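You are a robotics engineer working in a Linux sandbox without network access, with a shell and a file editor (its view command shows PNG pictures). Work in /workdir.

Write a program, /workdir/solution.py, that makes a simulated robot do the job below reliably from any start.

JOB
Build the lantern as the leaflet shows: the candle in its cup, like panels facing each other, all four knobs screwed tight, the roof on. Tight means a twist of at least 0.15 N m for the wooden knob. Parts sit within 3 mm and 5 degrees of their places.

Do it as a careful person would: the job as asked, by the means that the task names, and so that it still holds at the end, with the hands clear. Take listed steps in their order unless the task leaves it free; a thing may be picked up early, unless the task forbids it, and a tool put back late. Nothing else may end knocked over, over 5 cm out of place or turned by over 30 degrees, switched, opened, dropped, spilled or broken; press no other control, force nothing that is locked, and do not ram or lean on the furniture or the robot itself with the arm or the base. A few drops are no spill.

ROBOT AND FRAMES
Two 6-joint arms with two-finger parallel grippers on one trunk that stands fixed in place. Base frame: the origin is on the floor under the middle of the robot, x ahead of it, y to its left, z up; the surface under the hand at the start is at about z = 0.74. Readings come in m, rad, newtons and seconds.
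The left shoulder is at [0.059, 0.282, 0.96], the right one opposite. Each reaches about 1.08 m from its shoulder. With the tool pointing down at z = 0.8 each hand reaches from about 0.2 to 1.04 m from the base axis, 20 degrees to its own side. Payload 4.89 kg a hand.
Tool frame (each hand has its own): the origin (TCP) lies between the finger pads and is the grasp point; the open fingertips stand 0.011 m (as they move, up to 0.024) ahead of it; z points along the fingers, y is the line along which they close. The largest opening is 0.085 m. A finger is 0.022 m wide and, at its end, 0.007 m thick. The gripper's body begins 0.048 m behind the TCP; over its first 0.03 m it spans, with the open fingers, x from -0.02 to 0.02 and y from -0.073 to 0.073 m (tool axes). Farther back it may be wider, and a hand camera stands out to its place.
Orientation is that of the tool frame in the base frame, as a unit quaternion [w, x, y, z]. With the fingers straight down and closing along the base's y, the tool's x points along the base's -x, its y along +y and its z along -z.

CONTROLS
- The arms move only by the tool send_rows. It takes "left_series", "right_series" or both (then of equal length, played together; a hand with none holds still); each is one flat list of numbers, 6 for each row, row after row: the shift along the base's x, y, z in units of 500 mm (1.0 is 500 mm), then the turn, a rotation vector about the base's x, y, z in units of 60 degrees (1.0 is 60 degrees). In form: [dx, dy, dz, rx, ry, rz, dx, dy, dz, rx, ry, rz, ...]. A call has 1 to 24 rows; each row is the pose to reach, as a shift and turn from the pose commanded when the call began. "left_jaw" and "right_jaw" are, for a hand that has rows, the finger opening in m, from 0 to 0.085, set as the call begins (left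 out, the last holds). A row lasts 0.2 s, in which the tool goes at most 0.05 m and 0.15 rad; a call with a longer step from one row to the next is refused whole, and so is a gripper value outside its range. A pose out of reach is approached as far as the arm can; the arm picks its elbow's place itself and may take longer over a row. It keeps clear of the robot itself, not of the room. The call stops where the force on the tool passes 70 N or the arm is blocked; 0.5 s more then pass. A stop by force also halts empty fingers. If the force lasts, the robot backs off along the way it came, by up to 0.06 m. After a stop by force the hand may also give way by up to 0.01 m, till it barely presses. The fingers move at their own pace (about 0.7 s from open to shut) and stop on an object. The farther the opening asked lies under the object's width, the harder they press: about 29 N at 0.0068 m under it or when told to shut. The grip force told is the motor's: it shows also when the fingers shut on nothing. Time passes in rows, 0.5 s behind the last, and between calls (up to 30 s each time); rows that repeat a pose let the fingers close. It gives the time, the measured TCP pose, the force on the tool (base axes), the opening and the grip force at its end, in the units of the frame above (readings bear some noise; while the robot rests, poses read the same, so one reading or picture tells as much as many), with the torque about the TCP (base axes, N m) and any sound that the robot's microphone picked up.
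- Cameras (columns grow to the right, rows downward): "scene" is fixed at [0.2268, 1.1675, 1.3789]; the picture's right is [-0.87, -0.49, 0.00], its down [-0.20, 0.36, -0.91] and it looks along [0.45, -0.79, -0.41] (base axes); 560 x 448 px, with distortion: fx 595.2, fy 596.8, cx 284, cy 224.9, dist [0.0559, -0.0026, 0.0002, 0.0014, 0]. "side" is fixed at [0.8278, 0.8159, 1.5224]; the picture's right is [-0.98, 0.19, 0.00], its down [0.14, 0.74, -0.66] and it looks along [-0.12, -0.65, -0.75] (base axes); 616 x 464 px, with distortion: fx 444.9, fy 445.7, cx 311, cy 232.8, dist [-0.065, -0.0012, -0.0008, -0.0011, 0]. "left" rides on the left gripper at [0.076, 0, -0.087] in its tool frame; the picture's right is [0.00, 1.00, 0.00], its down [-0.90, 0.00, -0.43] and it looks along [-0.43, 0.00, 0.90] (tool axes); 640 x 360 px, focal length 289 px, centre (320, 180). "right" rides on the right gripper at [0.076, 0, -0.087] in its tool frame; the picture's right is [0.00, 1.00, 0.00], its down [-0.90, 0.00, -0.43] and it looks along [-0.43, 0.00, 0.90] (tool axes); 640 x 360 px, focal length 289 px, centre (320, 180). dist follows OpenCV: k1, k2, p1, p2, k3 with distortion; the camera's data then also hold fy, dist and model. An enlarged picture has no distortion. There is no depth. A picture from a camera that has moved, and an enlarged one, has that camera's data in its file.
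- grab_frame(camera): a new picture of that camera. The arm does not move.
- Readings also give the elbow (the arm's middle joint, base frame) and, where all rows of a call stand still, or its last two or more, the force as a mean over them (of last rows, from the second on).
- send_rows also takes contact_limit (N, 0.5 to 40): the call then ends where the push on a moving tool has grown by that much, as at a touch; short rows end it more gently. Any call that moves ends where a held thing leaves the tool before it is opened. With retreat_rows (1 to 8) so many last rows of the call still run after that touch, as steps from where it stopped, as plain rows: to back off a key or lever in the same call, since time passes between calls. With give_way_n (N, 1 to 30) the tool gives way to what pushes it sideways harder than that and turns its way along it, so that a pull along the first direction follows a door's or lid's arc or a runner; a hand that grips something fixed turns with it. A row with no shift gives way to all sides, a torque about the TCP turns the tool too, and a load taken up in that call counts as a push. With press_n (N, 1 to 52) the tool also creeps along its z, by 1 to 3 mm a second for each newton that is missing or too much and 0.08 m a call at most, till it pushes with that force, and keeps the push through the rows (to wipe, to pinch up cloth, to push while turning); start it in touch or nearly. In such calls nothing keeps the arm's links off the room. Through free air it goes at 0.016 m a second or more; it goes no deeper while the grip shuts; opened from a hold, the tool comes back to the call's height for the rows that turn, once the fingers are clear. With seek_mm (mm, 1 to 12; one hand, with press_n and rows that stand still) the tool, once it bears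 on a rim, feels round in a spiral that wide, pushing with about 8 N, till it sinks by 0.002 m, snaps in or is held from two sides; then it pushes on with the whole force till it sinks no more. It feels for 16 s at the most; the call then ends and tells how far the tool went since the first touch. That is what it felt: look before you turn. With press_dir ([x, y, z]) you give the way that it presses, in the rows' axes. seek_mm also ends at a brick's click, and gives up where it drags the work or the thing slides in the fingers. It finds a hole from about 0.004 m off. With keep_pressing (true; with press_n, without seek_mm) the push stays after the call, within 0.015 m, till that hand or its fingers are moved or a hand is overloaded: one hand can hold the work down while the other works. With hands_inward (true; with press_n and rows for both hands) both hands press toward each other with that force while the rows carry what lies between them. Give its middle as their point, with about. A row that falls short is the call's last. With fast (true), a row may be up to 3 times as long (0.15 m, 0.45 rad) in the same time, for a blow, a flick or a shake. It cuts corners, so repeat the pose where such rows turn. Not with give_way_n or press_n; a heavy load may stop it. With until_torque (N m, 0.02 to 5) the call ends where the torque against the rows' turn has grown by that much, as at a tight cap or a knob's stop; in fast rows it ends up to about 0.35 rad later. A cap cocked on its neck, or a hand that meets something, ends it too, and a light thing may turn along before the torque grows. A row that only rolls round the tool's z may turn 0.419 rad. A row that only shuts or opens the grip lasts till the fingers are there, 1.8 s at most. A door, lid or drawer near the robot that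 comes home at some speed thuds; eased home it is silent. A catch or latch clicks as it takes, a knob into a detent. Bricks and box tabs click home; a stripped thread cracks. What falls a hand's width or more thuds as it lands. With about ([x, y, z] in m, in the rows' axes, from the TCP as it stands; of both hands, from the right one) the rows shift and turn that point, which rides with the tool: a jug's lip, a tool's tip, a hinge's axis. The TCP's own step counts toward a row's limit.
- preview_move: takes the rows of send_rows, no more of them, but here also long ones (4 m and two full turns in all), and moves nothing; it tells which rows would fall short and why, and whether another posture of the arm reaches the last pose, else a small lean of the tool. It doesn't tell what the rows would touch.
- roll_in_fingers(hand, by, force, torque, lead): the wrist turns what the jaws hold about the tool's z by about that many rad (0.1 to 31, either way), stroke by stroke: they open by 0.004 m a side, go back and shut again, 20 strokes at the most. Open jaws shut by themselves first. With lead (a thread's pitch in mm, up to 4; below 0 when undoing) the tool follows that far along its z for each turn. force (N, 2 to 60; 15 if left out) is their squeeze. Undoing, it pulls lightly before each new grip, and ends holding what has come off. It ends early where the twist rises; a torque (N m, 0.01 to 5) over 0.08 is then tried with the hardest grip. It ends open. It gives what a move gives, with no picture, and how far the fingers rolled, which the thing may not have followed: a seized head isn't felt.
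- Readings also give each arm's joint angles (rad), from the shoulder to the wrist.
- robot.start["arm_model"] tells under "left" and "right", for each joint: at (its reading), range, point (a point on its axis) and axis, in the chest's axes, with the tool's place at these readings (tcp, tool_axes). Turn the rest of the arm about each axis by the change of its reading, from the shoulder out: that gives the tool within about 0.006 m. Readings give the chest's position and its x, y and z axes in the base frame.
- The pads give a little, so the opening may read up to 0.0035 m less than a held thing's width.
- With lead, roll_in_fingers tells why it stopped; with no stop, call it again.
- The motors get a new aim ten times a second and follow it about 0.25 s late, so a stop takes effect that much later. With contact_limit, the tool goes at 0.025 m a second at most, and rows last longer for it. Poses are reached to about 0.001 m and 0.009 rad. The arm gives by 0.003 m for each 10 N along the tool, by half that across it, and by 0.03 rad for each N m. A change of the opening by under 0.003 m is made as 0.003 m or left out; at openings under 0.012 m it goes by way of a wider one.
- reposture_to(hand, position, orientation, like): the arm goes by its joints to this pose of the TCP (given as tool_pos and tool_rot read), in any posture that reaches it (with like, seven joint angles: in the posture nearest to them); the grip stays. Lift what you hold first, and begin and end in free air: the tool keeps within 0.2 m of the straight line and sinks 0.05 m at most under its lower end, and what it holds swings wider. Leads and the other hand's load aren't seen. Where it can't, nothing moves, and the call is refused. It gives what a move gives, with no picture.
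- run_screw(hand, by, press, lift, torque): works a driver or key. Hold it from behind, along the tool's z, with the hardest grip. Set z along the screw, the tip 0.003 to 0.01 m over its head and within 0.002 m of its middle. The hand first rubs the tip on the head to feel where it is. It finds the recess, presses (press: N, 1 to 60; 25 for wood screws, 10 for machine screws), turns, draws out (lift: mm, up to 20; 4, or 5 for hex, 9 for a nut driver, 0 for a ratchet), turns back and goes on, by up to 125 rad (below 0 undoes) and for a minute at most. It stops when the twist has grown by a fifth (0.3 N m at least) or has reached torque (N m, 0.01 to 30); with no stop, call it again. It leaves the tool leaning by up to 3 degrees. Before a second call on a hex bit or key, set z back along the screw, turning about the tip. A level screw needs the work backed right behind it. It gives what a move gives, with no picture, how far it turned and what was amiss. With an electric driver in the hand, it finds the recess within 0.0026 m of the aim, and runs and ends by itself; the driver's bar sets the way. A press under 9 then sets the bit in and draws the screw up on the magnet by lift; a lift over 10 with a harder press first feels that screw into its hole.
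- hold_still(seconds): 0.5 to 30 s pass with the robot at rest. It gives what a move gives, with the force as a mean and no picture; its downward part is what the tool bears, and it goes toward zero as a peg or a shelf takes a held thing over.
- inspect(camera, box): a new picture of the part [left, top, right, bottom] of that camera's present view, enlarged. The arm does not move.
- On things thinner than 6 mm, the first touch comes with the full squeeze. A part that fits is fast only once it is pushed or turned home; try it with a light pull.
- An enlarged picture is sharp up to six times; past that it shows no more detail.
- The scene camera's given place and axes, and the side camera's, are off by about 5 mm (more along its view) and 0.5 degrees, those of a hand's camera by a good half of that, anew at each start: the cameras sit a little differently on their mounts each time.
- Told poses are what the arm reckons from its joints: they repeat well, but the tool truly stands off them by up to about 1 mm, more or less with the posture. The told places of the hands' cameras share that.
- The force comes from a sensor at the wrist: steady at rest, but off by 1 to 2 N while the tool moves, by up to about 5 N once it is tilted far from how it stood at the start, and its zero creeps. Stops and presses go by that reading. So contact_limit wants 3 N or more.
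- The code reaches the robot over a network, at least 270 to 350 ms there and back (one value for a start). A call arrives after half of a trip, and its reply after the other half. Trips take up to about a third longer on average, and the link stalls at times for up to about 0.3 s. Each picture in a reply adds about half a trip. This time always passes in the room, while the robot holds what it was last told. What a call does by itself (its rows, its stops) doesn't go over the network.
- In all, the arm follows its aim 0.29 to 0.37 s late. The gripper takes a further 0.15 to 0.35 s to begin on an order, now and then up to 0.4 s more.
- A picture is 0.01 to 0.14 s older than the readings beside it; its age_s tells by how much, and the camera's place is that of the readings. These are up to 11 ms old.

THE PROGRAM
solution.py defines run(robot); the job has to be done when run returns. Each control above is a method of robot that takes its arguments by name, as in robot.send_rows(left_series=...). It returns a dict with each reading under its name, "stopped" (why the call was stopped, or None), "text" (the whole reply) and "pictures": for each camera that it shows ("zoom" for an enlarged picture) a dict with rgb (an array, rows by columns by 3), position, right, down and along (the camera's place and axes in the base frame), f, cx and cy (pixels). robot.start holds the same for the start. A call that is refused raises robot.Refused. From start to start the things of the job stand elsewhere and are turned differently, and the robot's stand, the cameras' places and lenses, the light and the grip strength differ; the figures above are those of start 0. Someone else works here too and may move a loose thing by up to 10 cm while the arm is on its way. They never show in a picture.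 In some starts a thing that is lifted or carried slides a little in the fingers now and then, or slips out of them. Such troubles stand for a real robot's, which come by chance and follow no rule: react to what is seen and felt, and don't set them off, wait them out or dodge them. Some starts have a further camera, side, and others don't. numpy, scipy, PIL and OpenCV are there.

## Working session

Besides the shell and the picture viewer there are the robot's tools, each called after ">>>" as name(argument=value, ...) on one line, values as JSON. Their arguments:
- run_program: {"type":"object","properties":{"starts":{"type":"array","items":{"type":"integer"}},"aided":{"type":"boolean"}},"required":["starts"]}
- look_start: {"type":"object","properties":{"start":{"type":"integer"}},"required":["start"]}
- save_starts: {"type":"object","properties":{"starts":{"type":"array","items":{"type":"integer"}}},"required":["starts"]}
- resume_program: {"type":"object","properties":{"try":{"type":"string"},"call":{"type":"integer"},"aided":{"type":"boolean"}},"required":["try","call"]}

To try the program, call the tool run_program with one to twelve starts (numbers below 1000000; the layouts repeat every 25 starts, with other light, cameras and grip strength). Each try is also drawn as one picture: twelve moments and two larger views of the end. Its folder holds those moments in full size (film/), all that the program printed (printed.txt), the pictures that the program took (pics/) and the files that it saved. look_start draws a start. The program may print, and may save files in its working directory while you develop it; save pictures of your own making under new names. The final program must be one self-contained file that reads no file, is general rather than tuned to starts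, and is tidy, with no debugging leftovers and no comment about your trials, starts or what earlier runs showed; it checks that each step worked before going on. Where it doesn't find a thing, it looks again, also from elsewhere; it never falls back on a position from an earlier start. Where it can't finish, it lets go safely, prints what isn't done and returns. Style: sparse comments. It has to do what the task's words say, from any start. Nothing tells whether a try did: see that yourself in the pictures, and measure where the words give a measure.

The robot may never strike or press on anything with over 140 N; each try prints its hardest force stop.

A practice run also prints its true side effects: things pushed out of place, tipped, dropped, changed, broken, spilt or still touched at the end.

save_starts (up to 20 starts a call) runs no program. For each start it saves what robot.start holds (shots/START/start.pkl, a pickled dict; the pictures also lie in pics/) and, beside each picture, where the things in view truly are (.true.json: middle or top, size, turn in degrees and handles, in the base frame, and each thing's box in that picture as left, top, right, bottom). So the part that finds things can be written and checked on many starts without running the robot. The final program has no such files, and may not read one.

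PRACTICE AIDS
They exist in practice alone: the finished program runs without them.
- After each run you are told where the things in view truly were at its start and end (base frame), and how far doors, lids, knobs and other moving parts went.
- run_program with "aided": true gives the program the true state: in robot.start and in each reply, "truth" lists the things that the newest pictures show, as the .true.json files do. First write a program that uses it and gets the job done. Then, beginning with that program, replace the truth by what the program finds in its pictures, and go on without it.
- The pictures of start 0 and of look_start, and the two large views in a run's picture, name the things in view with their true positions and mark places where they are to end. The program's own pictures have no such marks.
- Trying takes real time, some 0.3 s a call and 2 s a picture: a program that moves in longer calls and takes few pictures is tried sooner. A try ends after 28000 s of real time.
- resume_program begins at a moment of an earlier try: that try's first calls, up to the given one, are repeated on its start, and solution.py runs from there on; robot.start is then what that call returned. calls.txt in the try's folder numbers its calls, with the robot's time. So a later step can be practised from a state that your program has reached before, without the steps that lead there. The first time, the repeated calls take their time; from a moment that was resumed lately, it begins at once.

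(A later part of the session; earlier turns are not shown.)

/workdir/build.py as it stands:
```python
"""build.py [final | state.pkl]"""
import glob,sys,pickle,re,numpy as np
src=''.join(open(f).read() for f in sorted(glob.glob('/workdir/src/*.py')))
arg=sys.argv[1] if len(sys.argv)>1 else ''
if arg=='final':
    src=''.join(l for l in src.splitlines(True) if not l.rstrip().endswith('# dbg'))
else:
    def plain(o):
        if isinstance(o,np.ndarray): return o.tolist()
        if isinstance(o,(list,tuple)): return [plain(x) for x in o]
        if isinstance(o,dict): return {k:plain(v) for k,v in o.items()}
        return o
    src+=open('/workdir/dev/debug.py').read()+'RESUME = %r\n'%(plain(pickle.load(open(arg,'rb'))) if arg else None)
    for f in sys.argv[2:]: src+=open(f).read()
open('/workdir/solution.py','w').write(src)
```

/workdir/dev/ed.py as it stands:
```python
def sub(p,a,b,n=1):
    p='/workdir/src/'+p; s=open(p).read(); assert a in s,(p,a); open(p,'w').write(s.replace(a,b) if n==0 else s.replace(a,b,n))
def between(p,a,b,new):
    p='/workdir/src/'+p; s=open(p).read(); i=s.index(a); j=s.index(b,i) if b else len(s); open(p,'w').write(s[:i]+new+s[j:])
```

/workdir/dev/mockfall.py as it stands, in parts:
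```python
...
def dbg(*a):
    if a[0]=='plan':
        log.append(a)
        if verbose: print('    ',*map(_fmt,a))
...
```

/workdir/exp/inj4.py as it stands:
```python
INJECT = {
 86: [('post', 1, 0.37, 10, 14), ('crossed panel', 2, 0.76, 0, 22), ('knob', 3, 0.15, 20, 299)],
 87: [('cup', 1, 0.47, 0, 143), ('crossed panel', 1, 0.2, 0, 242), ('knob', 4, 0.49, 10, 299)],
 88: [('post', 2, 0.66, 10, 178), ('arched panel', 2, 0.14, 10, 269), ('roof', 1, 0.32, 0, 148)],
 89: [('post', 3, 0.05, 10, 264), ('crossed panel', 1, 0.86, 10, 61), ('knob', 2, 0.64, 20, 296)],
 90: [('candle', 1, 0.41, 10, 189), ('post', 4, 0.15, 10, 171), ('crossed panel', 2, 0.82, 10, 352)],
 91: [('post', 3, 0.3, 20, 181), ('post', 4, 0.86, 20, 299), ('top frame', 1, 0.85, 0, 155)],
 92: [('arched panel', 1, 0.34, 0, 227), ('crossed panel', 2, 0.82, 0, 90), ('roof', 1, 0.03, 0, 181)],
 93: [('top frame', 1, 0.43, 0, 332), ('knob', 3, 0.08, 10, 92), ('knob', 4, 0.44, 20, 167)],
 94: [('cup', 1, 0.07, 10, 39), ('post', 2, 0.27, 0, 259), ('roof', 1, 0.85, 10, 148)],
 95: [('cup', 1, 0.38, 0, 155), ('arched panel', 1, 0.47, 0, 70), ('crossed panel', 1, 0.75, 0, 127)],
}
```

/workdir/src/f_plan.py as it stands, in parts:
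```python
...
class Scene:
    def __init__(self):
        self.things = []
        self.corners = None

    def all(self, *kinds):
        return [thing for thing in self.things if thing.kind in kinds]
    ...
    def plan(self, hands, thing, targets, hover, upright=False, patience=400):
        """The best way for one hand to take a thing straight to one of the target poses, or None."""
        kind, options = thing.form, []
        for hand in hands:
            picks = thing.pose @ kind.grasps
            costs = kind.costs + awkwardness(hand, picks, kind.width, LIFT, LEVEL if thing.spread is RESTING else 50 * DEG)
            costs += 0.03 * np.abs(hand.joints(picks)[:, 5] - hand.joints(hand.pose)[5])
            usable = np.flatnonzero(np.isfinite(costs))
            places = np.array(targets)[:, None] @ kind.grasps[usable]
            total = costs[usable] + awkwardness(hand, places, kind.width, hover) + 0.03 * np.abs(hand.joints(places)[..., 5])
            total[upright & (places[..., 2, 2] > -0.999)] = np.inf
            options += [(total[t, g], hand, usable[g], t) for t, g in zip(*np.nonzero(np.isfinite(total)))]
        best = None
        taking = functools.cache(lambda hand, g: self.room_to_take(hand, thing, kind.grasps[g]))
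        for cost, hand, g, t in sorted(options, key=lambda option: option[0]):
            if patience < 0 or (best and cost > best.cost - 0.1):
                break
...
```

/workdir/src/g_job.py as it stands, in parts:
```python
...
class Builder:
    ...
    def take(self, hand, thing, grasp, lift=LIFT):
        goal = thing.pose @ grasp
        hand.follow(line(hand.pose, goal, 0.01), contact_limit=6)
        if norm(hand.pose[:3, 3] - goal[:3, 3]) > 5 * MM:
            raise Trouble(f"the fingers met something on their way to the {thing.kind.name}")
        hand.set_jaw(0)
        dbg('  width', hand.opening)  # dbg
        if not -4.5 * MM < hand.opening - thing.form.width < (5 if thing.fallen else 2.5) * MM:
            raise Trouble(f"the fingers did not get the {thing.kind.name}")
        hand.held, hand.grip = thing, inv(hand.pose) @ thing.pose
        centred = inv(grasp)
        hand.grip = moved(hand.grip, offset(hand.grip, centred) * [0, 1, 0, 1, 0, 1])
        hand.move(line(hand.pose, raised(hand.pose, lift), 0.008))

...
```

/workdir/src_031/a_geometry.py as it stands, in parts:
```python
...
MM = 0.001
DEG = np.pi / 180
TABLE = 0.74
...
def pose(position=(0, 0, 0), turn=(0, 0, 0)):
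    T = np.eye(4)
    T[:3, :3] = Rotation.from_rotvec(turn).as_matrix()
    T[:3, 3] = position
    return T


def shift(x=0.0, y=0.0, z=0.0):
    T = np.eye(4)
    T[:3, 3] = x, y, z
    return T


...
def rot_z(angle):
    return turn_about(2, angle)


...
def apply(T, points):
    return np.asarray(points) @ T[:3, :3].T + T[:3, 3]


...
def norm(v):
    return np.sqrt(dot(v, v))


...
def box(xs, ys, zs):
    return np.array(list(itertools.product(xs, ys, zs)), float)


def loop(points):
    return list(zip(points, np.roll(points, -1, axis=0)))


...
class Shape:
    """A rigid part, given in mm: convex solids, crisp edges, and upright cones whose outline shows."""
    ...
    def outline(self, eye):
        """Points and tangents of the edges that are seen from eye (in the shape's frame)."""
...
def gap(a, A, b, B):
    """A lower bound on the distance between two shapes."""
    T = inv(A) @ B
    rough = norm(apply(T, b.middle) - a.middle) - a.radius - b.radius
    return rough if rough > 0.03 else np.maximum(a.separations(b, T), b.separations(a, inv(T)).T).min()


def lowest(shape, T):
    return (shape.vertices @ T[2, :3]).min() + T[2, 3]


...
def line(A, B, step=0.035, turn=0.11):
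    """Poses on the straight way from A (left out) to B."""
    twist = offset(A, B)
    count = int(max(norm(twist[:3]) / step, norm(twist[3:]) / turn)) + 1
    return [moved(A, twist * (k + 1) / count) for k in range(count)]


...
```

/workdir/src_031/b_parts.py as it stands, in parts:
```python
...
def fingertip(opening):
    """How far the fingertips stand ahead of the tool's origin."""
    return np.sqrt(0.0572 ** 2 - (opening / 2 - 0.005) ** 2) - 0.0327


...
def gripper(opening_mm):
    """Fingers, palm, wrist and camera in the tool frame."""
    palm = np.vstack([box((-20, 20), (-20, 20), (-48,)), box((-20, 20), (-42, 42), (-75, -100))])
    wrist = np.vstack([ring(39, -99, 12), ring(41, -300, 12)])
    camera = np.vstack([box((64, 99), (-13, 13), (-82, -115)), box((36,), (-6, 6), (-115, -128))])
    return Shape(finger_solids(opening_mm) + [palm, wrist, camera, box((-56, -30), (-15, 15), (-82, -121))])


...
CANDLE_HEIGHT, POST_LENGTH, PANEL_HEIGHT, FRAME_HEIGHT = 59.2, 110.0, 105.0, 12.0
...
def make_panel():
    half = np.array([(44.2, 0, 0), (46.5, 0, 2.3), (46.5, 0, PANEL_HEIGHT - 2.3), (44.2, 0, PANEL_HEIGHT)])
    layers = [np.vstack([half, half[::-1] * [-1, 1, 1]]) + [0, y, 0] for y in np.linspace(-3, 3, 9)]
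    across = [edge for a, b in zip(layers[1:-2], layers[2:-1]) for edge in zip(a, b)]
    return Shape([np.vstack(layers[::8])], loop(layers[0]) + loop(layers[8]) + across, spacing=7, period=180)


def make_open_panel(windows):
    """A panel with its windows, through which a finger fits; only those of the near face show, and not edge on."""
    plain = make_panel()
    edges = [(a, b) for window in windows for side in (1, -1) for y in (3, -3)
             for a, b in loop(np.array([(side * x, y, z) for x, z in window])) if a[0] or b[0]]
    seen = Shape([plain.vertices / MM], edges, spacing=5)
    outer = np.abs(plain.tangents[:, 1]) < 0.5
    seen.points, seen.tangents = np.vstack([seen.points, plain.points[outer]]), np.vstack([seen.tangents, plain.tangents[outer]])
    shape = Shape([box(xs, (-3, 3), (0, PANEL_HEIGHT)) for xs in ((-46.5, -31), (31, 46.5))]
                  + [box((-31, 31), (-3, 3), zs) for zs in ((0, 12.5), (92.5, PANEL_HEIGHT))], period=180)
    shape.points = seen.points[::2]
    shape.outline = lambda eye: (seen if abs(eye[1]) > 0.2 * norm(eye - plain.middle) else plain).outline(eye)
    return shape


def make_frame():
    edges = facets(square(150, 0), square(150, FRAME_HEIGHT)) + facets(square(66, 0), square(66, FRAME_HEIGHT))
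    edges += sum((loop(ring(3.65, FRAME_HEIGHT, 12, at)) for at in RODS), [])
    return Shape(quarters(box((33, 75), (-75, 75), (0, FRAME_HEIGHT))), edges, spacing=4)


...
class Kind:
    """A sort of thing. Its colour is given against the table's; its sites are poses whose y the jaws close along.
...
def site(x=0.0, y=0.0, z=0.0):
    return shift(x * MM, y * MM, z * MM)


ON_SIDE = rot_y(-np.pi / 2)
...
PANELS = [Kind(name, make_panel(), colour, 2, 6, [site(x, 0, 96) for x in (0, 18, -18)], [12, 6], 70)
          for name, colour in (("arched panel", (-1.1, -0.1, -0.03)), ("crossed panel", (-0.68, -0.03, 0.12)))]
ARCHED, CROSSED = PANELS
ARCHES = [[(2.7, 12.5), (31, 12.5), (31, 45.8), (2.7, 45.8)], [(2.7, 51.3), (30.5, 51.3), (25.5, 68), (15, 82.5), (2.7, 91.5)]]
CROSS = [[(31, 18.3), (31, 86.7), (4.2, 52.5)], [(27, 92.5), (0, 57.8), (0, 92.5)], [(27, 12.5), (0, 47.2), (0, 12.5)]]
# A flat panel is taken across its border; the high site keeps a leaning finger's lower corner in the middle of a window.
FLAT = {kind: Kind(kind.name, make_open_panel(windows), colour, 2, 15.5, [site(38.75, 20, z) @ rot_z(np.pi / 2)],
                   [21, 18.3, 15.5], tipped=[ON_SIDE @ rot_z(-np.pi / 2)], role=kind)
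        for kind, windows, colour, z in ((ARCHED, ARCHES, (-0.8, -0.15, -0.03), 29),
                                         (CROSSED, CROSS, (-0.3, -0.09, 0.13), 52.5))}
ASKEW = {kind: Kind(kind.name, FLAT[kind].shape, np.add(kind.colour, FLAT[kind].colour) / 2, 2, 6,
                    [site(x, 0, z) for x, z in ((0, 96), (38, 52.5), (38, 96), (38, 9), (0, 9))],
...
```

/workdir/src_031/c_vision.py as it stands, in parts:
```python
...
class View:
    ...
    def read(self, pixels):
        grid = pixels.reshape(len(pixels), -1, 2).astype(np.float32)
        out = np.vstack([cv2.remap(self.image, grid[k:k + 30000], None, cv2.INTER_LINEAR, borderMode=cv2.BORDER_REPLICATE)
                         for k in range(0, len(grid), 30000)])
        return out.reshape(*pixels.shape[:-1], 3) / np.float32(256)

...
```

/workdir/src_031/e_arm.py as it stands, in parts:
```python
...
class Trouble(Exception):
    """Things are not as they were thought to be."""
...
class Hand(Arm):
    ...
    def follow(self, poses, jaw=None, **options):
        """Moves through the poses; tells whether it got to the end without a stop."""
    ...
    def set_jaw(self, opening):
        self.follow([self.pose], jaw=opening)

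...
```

```bash
cd /workdir; cat > /tmp/e1.py <<'EOF'
exec(open('dev/ed.py').read())
between('b_parts.py','''def make_open_panel(windows):''','''def make_frame():''','''def make_open_panel(windows):
    """A panel with its windows; a finger fits through the first. Only those of the near face show, and not edge on."""
    plain = make_panel()
    edges = [(a, b) for window in windows for side in (1, -1) for y in (3, -3)
             for a, b in loop(np.array([(side * x, y, z) for x, z in window])) if a[0] or b[0]]
    seen = Shape([plain.vertices / MM], edges, spacing=5)
    outer = np.abs(plain.tangents[:, 1]) < 0.5
    seen.points = np.vstack([seen.points, plain.points[outer]])
    seen.tangents = np.vstack([seen.tangents, plain.tangents[outer]])
    level = np.mean(windows[0], axis=0)[1]
    below = [(31, 0)] + [(x, z) for x, z in windows[0] if z < level + 1]
    above = [(31, PANEL_HEIGHT)] + [(x, z) for x, z in windows[0] if z > level - 1]
    shape = Shape([box(xs, (-3, 3), (0, PANEL_HEIGHT)) for xs in ((-46.5, -31), (31, 46.5))]
                  + [np.vstack([box((-x, x), (-3, 3), [z]) for x, z in half]) for half in (below, above)], period=180)
    shape.points = seen.points[::2]
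    shape.outline = lambda eye: (seen if abs(eye[1]) > 0.2 * norm(eye - plain.middle) else plain).outline(eye)
    return shape


''')
sub('f_plan.py','''        self.things = []
        self.corners = None
''','''        self.things = []
        self.corners = None
        self.misses = []
''')
sub('f_plan.py','''            usable = np.flatnonzero(np.isfinite(costs))
''','''            for miss in self.misses:
                costs += (norm(picks[:, :3, 3] - miss[:3, 3]) < 0.012) * (picks[:, :3, 2] @ miss[:3, 2] > 0.97)
            usable = np.flatnonzero(np.isfinite(costs))
''')
between('g_job.py','''        goal = thing.pose @ grasp
        hand.follow(line(hand.pose, goal, 0.01)''','''        hand.held, hand.grip = thing''','''        """Grips a thing and lifts it; a grasp that fails is shunned from then on."""
        goal = thing.pose @ grasp
        self.scene.misses.append(goal)
        hand.follow(line(hand.pose, goal, 0.01), contact_limit=6)
        if norm(hand.pose[:3, 3] - goal[:3, 3]) > 5 * MM:
            raise Trouble(f"the fingers met something on their way to the {thing.kind.name}")
        hand.set_jaw(0)
        dbg('  width', hand.opening)  # dbg
        if not -4.5 * MM < hand.opening - thing.form.width < (5 if thing.fallen else 2.5) * MM:
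            raise Trouble(f"the fingers did not get the {thing.kind.name}")
        self.scene.misses.pop()
''')
EOF
python3 /tmp/e1.py; for k in arched crossed; do ONLY=$k N=3 timeout 280 python3 dev/mockfall.py 3 7 11 16 | cut -c1-130 > /tmp/mf_$k.txt & done; wait; cat /tmp/mf_arched.txt /tmp/mf_crossed.txt
```

```text
3 arched panel 0 (668.1 147.8 743.0|-49.1 t90.0) dir -139 room 9 reach 0.67 FAIL no way is clear to move the arched panel moves 0 
3 arched panel 0 (704.6 157.1 743.0|-118.6 t90.0) dir 151 room 0 reach 0.70 ok moves 2 cpu 1
3 arched panel 0 (606.2 211.6 743.0|53.7 t90.0) dir -36 room 13 reach 0.58 ok moves 2 cpu 1
3 arched panel 1 (716.0 194.7 786.5|-23.7 t90.0) dir 156 room 5 reach 0.69 ok moves 2 cpu 1
3 arched panel 1 (596.2 150.7 786.5|151.8 t90.0) dir -28 room 9 reach 0.60 ok moves 2 cpu 2
3 arched panel 1 (692.4 105.3 786.5|-45.5 t90.0) dir 135 room 9 reach 0.71 ok moves 2 cpu 1
7 arched panel 0 (672.4 116.0 743.0|-108.8 t90.0) dir 161 room 15 reach 0.68 ok moves 2 cpu 1
7 arched panel 0 (603.7 69.0 743.0|138.6 t90.0) dir 49 room 9 reach 0.65 ok moves 2 cpu 1
7 arched panel 0 (659.3 167.8 743.0|-7.0 t90.0) dir -97 room 4 reach 0.65 ok moves 3 cpu 4
7 arched panel 1 (802.3 296.1 786.5|85.1 t90.0) dir -95 room 20 reach 0.75 ok moves 2 cpu 1
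7 arched panel 1 (624.3 40.0 786.5|-103.5 t90.0) dir 77 room 28 reach 0.68 ok moves 2 cpu 1
7 arched panel 1 (796.5 208.7 786.5|26.4 t90.0) dir -154 room 6 reach 0.77 ok moves 2 cpu 1
11 arched panel 0 (675.2 314.6 743.0|-6.6 t90.0) dir -97 room 6 reach 0.62 ok moves 2 cpu 1
11 arched panel 0 (699.9 159.9 743.0|-85.6 t90.0) dir -176 room 4 reach 0.69 ok moves 2 cpu 1
11 arched panel 0 (833.8 -76.1 743.0|-11.5 t90.0) dir -102 room 1 reach 0.85 ok moves 2 cpu 1
11 arched panel 1 (639.1 266.6 786.5|131.4 t90.0) dir -49 room 14 reach 0.60 ok moves 2 cpu 1
11 arched panel 1 (679.2 293.4 786.5|97.6 t90.0) dir -82 room 23 reach 0.63 ok moves 2 cpu 1
11 arched panel 1 (712.0 243.6 786.5|-53.6 t90.0) dir 126 room 17 reach 0.68 ok moves 2 cpu 1
16 arched panel 0 (666.8 258.3 743.0|25.1 t90.0) dir -65 room 21 reach 0.63 ok moves 2 cpu 1
16 arched panel 0 (944.3 143.6 743.0|-94.8 t90.0) dir 175 room 37 reach 0.93 ok moves 2 cpu 1
16 arched panel 0 (687.8 154.3 743.0|160.7 t90.0) dir 71 room 8 reach 0.68 ok moves 2 cpu 1
16 arched panel 1 (845.4 225.2 786.5|20.9 t90.0) dir -159 room 31 reach 0.81 ok moves 2 cpu 2
16 arched panel 1 (573.6 45.9 786.5|-157.7 t90.0) dir 22 room 10 reach 0.64 ok moves 2 cpu 2
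16 arched panel 1 (781.0 144.3 786.5|-30.7 t90.0) dir 149 room 29 reach 0.77 ok moves 2 cpu 1
3 crossed panel 0 (688.2 252.0 743.0|-56.1 t90.0) dir -146 room 4 reach 0.65 FAIL no way is clear to move the crossed panel moves 
3 crossed panel 0 (609.0 -174.8 743.0|165.7 t90.0) dir 76 room 29 reach 0.60 FAIL no way is clear to move the crossed panel moves 
3 crossed panel 0 (971.5 -27.4 743.0|-147.3 t90.0) dir 123 room 30 reach 0.99 FAIL no way is clear to move the crossed panel moves
3 crossed panel 1 (817.0 105.2 786.5|-22.0 t90.0) dir 158 room 15 reach 0.82 ok moves 2 cpu 2
3 crossed panel 1 (833.8 152.5 786.5|18.9 t90.0) dir -161 room 3 reach 0.82 ok moves 3 cpu 5
3 crossed panel 1 (817.8 147.6 786.5|11.3 t90.0) dir -169 room 0 reach 0.81 ok moves 2 cpu 2
7 crossed panel 0 (706.1 116.0 743.0|-108.8 t90.0) dir 161 room 8 reach 0.71 FAIL no way is clear to move the crossed panel moves 
7 crossed panel 0 (659.3 58.7 743.0|-146.7 t90.0) dir 123 room 6 reach 0.70 FAIL no way is clear to move the crossed panel moves 0
7 crossed panel 0 (842.6 296.1 743.0|-4.9 t90.0) dir -95 room 16 reach 0.79 FAIL no way is clear to move the crossed panel moves 0
7 crossed panel 1 (634.1 132.1 786.5|75.2 t90.0) dir -105 room 31 reach 0.64 ok moves 2 cpu 1
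7 crossed panel 1 (814.1 -49.6 786.5|-129.1 t90.0) dir 51 room 16 reach 0.84 ok moves 3 cpu 3
7 crossed panel 1 (650.3 40.0 786.5|-103.5 t90.0) dir 77 room 5 reach 0.70 ok moves 2 cpu 1
11 crossed panel 0 (878.1 14.7 743.0|148.0 t90.0) dir 58 room 17 reach 0.91 FAIL no way is clear to move the crossed panel moves 0
11 crossed panel 0 (820.9 80.9 743.0|90.7 t90.0) dir 1 room 2 reach 0.83 FAIL no way is clear to move the crossed panel moves 0 cp
11 crossed panel 0 (683.4 151.9 743.0|-113.2 t90.0) dir 157 room 16 reach 0.68 FAIL no way is clear to move the crossed panel move
11 crossed panel 1 (717.2 171.4 786.5|142.0 t90.0) dir -38 room 2 reach 0.70 ok moves 2 cpu 1
11 crossed panel 1 (745.2 116.0 786.5|-171.1 t90.0) dir 9 room 6 reach 0.75 ok moves 2 cpu 1
11 crossed panel 1 (873.2 2.6 786.5|-82.1 t90.0) dir 98 room 30 reach 0.91 ok moves 2 cpu 1
```

```bash
cd /workdir; cat > /tmp/t1.py <<'EOF'
exec(open('/workdir/dev/common.py').read())
for kind in PANELS:
    f=FLAT[kind]; T=shift(0.7,0,TABLE)@f.tipped[0][0]
    rows=[]
    for g in f.grasps:
        P=T@g
        tilt=np.arccos(-P[2,2])/DEG
        if tilt<62 and lowest(gripper(16),P)>TABLE+1.2*MM and P[1,3]>0 and P[1,1]>0:
            tip=apply(P,[0,0,fingertip(0.0155)])
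            rows.append((round(tilt*np.sign(P[0,2])),round(lowest(gripper(16),P)*1000-740,1),[round(gap(gripper(o),P,f.shape,T)*1000,1) for o in (32,24)]))
    print(kind.name); [print('  ',r) for r in sorted(rows)]
EOF
python3 /tmp/t1.py
```

```text
arched panel
crossed panel
```

```bash
cd /workdir; sed -i 's/ and P\[1,3\]>0 and P\[1,1\]>0:/ and P[1,1]>0:/' /tmp/t1.py; python3 /tmp/t1.py
```

```text
arched panel
   (-60, np.float64(3.0), [np.float64(3.1), np.float64(2.4)])
   (-60, np.float64(4.3), [np.float64(5.8), np.float64(4.2)])
   (-60, np.float64(5.7), [np.float64(8.2), np.float64(4.2)])
   (-52, np.float64(1.5), [np.float64(3.7), np.float64(3.0)])
   (-52, np.float64(3.1), [np.float64(6.4), np.float64(4.2)])
   (-52, np.float64(4.8), [np.float64(8.2), np.float64(4.2)])
   (-45, np.float64(2.3), [np.float64(6.6), np.float64(4.2)])
   (-45, np.float64(4.3), [np.float64(8.2), np.float64(4.2)])
   (-38, np.float64(1.8), [np.float64(6.4), np.float64(4.2)])
   (-38, np.float64(4.0), [np.float64(8.2), np.float64(4.2)])
   (-30, np.float64(1.7), [np.float64(5.8), np.float64(4.2)])
   (-30, np.float64(4.1), [np.float64(8.2), np.float64(4.2)])
   (-23, np.float64(1.9), [np.float64(4.8), np.float64(4.2)])
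   (-23, np.float64(4.5), [np.float64(7.6), np.float64(4.2)])
   (-15, np.float64(2.5), [np.float64(3.5), np.float64(2.8)])
   (-15, np.float64(5.2), [np.float64(6.3), np.float64(4.2)])
   (-7, np.float64(3.4), [np.float64(3.6), np.float64(3.6)])
   (-7, np.float64(6.2), [np.float64(4.5), np.float64(3.9)])
   (0, np.float64(2.0), [np.float64(5.5), np.float64(4.2)])
   (0, np.float64(4.7), [np.float64(5.5), np.float64(4.2)])
   (0, np.float64(7.5), [np.float64(5.5), np.float64(4.2)])
   (8, np.float64(3.4), [np.float64(3.3), np.float64(3.3)])
   (8, np.float64(6.2), [np.float64(4.5), np.float64(3.9)])
   (15, np.float64(2.5), [np.float64(3.4), np.float64(2.8)])
   (15, np.float64(5.2), [np.float64(6.2), np.float64(4.2)])
   (22, np.float64(1.9), [np.float64(4.7), np.float64(4.1)])
   (22, np.float64(4.5), [np.float64(7.5), np.float64(4.2)])
   (30, np.float64(1.7), [np.float64(5.7), np.float64(4.2)])
   (30, np.float64(4.1), [np.float64(8.2), np.float64(4.2)])
   (38, np.float64(1.8), [np.float64(6.2), np.float64(4.2)])
   (38, np.float64(4.0), [np.float64(8.2), np.float64(4.2)])
   (45, np.float64(2.3), [np.float64(6.4), np.float64(4.2)])
   (45, np.float64(4.3), [np.float64(8.2), np.float64(4.2)])
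crossed panel
   (-60, np.float64(3.0), [np.float64(-2.5), np.float64(-2.2)])
   (-60, np.float64(4.3), [np.float64(-1.2), np.float64(-0.7)])
   (-60, np.float64(5.7), [np.float64(0.2), np.float64(0.8)])
   (-52, np.float64(1.5), [np.float64(-3.9), np.float64(-2.0)])
   (-52, np.float64(3.1), [np.float64(-2.3), np.float64(-0.7)])
   (-52, np.float64(4.8), [np.float64(-0.6), np.float64(0.7)])
   (-45, np.float64(2.3), [np.float64(-3.0), np.float64(-0.4)])
   (-45, np.float64(4.3), [np.float64(-1.0), np.float64(0.8)])
   (-38, np.float64(1.8), [np.float64(-2.8), np.float64(-0.5)])
   (-38, np.float64(4.0), [np.float64(-1.0), np.float64(-0.7)])
   (-30, np.float64(1.7), [np.float64(-2.5), np.float64(0.3)])
   (-30, np.float64(4.1), [np.float64(-1.1), np.float64(-0.5)])
   (-23, np.float64(1.9), [np.float64(-1.9), np.float64(1.4)])
   (-23, np.float64(4.5), [np.float64(-0.6), np.float64(0.7)])
   (-15, np.float64(2.5), [np.float64(-0.7), np.float64(2.6)])
   (-15, np.float64(5.2), [np.float64(0.1), np.float64(2.1)])
   (-7, np.float64(3.4), [np.float64(0.7), np.float64(3.9)])
   (-7, np.float64(6.2), [np.float64(1.2), np.float64(3.7)])
   (0, np.float64(2.0), [np.float64(2.3), np.float64(2.4)])
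   (0, np.float64(4.7), [np.float64(2.3), np.float64(4.2)])
   (0, np.float64(7.5), [np.float64(2.5), np.float64(4.2)])
   (8, np.float64(3.4), [np.float64(0.7), np.float64(3.9)])
   (8, np.float64(6.2), [np.float64(1.2), np.float64(3.7)])
   (15, np.float64(2.5), [np.float64(-0.7), np.float64(2.6)])
   (15, np.float64(5.2), [np.float64(0.1), np.float64(2.1)])
   (22, np.float64(1.9), [np.float64(-1.9), np.float64(1.4)])
   (22, np.float64(4.5), [np.float64(-0.6), np.float64(0.7)])
   (30, np.float64(1.7), [np.float64(-2.5), np.float64(0.3)])
   (30, np.float64(4.1), [np.float64(-1.1), np.float64(-0.5)])
   (38, np.float64(1.8), [np.float64(-2.8), np.float64(-0.5)])
   (38, np.float64(4.0), [np.float64(-1.0), np.float64(-0.7)])
   (45, np.float64(2.3), [np.float64(-3.0), np.float64(-0.4)])
   (45, np.float64(4.3), [np.float64(-1.0), np.float64(0.8)])
```

```bash
cd /workdir; cat > /tmp/e1.py <<'EOF'
exec(open('dev/ed.py').read())
sub('b_parts.py','''def make_open_panel(windows):
    """A panel with its windows; a finger fits through the first. Only those of the near face show, and not edge on."""''','''def make_open_panel(windows, passage):
    """A panel with a passage for a finger, and its windows: only those of the near face show, and not edge on."""''')
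between('b_parts.py','''    level = np.mean(windows[0]''','''    shape = Shape([box(xs''','''    level = np.mean(passage, axis=0)[1]
    below = [(31, 0)] + [(x, z) for x, z in passage if z < level + 1]
    above = [(31, PANEL_HEIGHT)] + [(x, z) for x, z in passage if z > level - 1]
''')
between('b_parts.py','''FLAT = {kind''','''ASKEW = {''','''FLAT = {kind: Kind(kind.name, shape, colour, 2, 15.5, [site(38.75, 20, z) @ rot_z(np.pi / 2)],
                   [21, 18.3, 15.5], tipped=[ON_SIDE @ rot_z(-np.pi / 2)], role=kind)
        for kind, shape, colour, z in (
            (ARCHED, make_open_panel(ARCHES, ARCHES[0]), (-0.8, -0.15, -0.03), 29),
            (CROSSED, make_open_panel(CROSS, [(31, 14), (31, 91), (1, 52.5)]), (-0.3, -0.09, 0.13), 52.5))}
''')
EOF
python3 /tmp/e1.py; (ONLY=crossed N=4 timeout 280 python3 dev/mockfall.py 3 7 | cut -c1-130 > /tmp/mf_a.txt &  ONLY=crossed N=4 timeout 280 python3 dev/mockfall.py 11 16 | cut -c1-130 > /tmp/mf_b.txt; wait); grep "panel 0" /tmp/mf_a.txt /tmp/mf_b.txt; grep -c FAIL /tmp/mf_?.txt; ONLY=arched N=1 python3 dev/mockfall.py 3 -v | tail -4 | cut -c1-150
```

```text
/tmp/mf_a.txt:3 crossed panel 0 (688.2 252.0 743.0|-56.1 t90.0) dir -146 room 4 reach 0.65 ok moves 2 cpu 1
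/tmp/mf_a.txt:3 crossed panel 0 (609.0 -174.8 743.0|165.7 t90.0) dir 76 room 29 reach 0.60 ok moves 2 cpu 1
/tmp/mf_a.txt:3 crossed panel 0 (971.5 -27.4 743.0|-147.3 t90.0) dir 123 room 30 reach 0.99 ok moves 2 cpu 2
/tmp/mf_a.txt:3 crossed panel 0 (706.6 145.2 743.0|-111.5 t90.0) dir 159 room 9 reach 0.70 ok moves 2 cpu 1
/tmp/mf_a.txt:7 crossed panel 0 (706.1 116.0 743.0|-108.8 t90.0) dir 161 room 8 reach 0.71 ok moves 2 cpu 1
/tmp/mf_a.txt:7 crossed panel 0 (659.3 58.7 743.0|-146.7 t90.0) dir 123 room 6 reach 0.70 ok moves 2 cpu 1
/tmp/mf_a.txt:7 crossed panel 0 (842.6 296.1 743.0|-4.9 t90.0) dir -95 room 16 reach 0.79 ok moves 2 cpu 1
/tmp/mf_a.txt:7 crossed panel 0 (837.6 -19.7 743.0|59.3 t90.0) dir -31 room 23 reach 0.87 ok moves 3 cpu 2
/tmp/mf_b.txt:11 crossed panel 0 (878.1 14.7 743.0|148.0 t90.0) dir 58 room 17 reach 0.91 ok moves 2 cpu 2
/tmp/mf_b.txt:11 crossed panel 0 (820.9 80.9 743.0|90.7 t90.0) dir 1 room 2 reach 0.83 ok moves 3 cpu 2
/tmp/mf_b.txt:11 crossed panel 0 (683.4 151.9 743.0|-113.2 t90.0) dir 157 room 16 reach 0.68 ok moves 2 cpu 1
/tmp/mf_b.txt:11 crossed panel 0 (835.0 -76.1 743.0|-11.5 t90.0) dir -102 room 0 reach 0.85 ok moves 3 cpu 7
/tmp/mf_b.txt:16 crossed panel 0 (682.5 258.3 743.0|25.1 t90.0) dir -65 room 6 reach 0.64 ok moves 2 cpu 1
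/tmp/mf_b.txt:16 crossed panel 0 (963.7 143.6 743.0|-94.8 t90.0) dir 175 room 39 reach 0.95 ok moves 2 cpu 1
/tmp/mf_b.txt:16 crossed panel 0 (718.1 154.3 743.0|160.7 t90.0) dir 71 room 1 reach 0.71 ok moves 2 cpu 1
/tmp/mf_b.txt:16 crossed panel 0 (915.0 176.9 743.0|-76.3 t90.0) dir -166 room 34 reach 0.89 ok moves 3 cpu 3
/tmp/mf_a.txt:0
/tmp/mf_b.txt:0
     plan knob right (712.0 -249.0 767.5|-165.0 t0.0) -> (742.7 -63.4 911.5|-173.0 t0.0) 0.01
     plan knob right (763.0 -323.0 767.5|147.0 t0.0) -> (657.4 3.2 911.5|-173.0 t0.0) 0.02
     plan knob right (794.0 -371.0 767.5|137.0 t0.0) -> (724.0 88.5 911.5|-173.0 t0.0) 0.02
     plan roof right (868.0 -470.0 807.2|139.0 t0.0) -> (733.3 12.5 944.2|-128.0 t0.0) 0.02
```

```bash
cd /workdir; ONLY=arched N=1 python3 dev/mockfall.py 3 | cut -c1-150; cat dev/replan.py | head -30; python3 build.py '' exp/inj4.py
```

```text
3 arched panel 0 (668.1 147.8 743.0|-49.1 t90.0) dir -139 room 9 reach 0.67 FAIL no way is clear to move the arched panel moves 0 cpu 10
3 arched panel 1 (847.2 29.8 786.5|-105.6 t90.0) dir 74 room 3 reach 0.88 ok moves 2 cpu 1
"""replan.py case... : offline take_stock on a logged slip, then the kinematic mock of building that part in"""
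exec(open('/workdir/dev/restock.py').read().split("if __name__")[0])
cases=json.load(open('/workdir/dev/cases.json')); KINDS={k.name:k for k in STEPS}
real={k:getattr(Builder,k) for k in ('measure','measure_lantern')}
exec(open('/workdir/dev/mock.py').read().split("if __name__")[0].split("_D['draw']=False",1)[1].replace('class Robot:','class Robot2:').replace('t.kind.width','t.form.width'))
fake={k:getattr(Builder,k) for k in real}
for i in map(int,sys.argv[1:]):
    run,st,end,name,hint=cases[i]; kind=KINDS[name]
    for k in real: setattr(Builder,k,real[k])
    b,sv=setup(run,st,end); sc=b.scene
    L=open(f'/workdir/runs/{run}/log.txt').read()
    plan=re.findall(rf'#(\d+) +measure {name} \((\S+) (\S+) (\S+?)\|',L); plan=[p for p in plan if int(p[0])<end][-1]
    lost=min(sc.loose(kind),key=lambda t:norm(t.pose[:2,3]/MM-np.array(plan[1:3],float))); lost.pose=shift(*np.array(hint)*MM)
    t0=time.process_time(); out=[]
    def dbg(*a):
        if a[0]=='plan' or (a[0]=='  found' and a[3]!='standing' and a[-1]>0.25): print('    ',*map(_fmt,a),flush=True)
    print(i,run,name); print('   missing',b.take_stock(sv),'%.0fs'%(time.process_time()-t0))
    for k in real: setattr(Builder,k,fake[k])
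    res='ok'; t0=time.process_time()
    for h in b.hands: h.pose=shift(*PARKING*h.mirror)@DOWN
    try:
        while b.due() and list(STEPS).index(b.due())<=list(STEPS).index(kind): b.build_in(b.due())
    except (Trouble,AssertionError) as e: res='FAIL '+str(e)
    print('  ',res,'%.0fs'%(time.process_time()-t0),flush=True)
```

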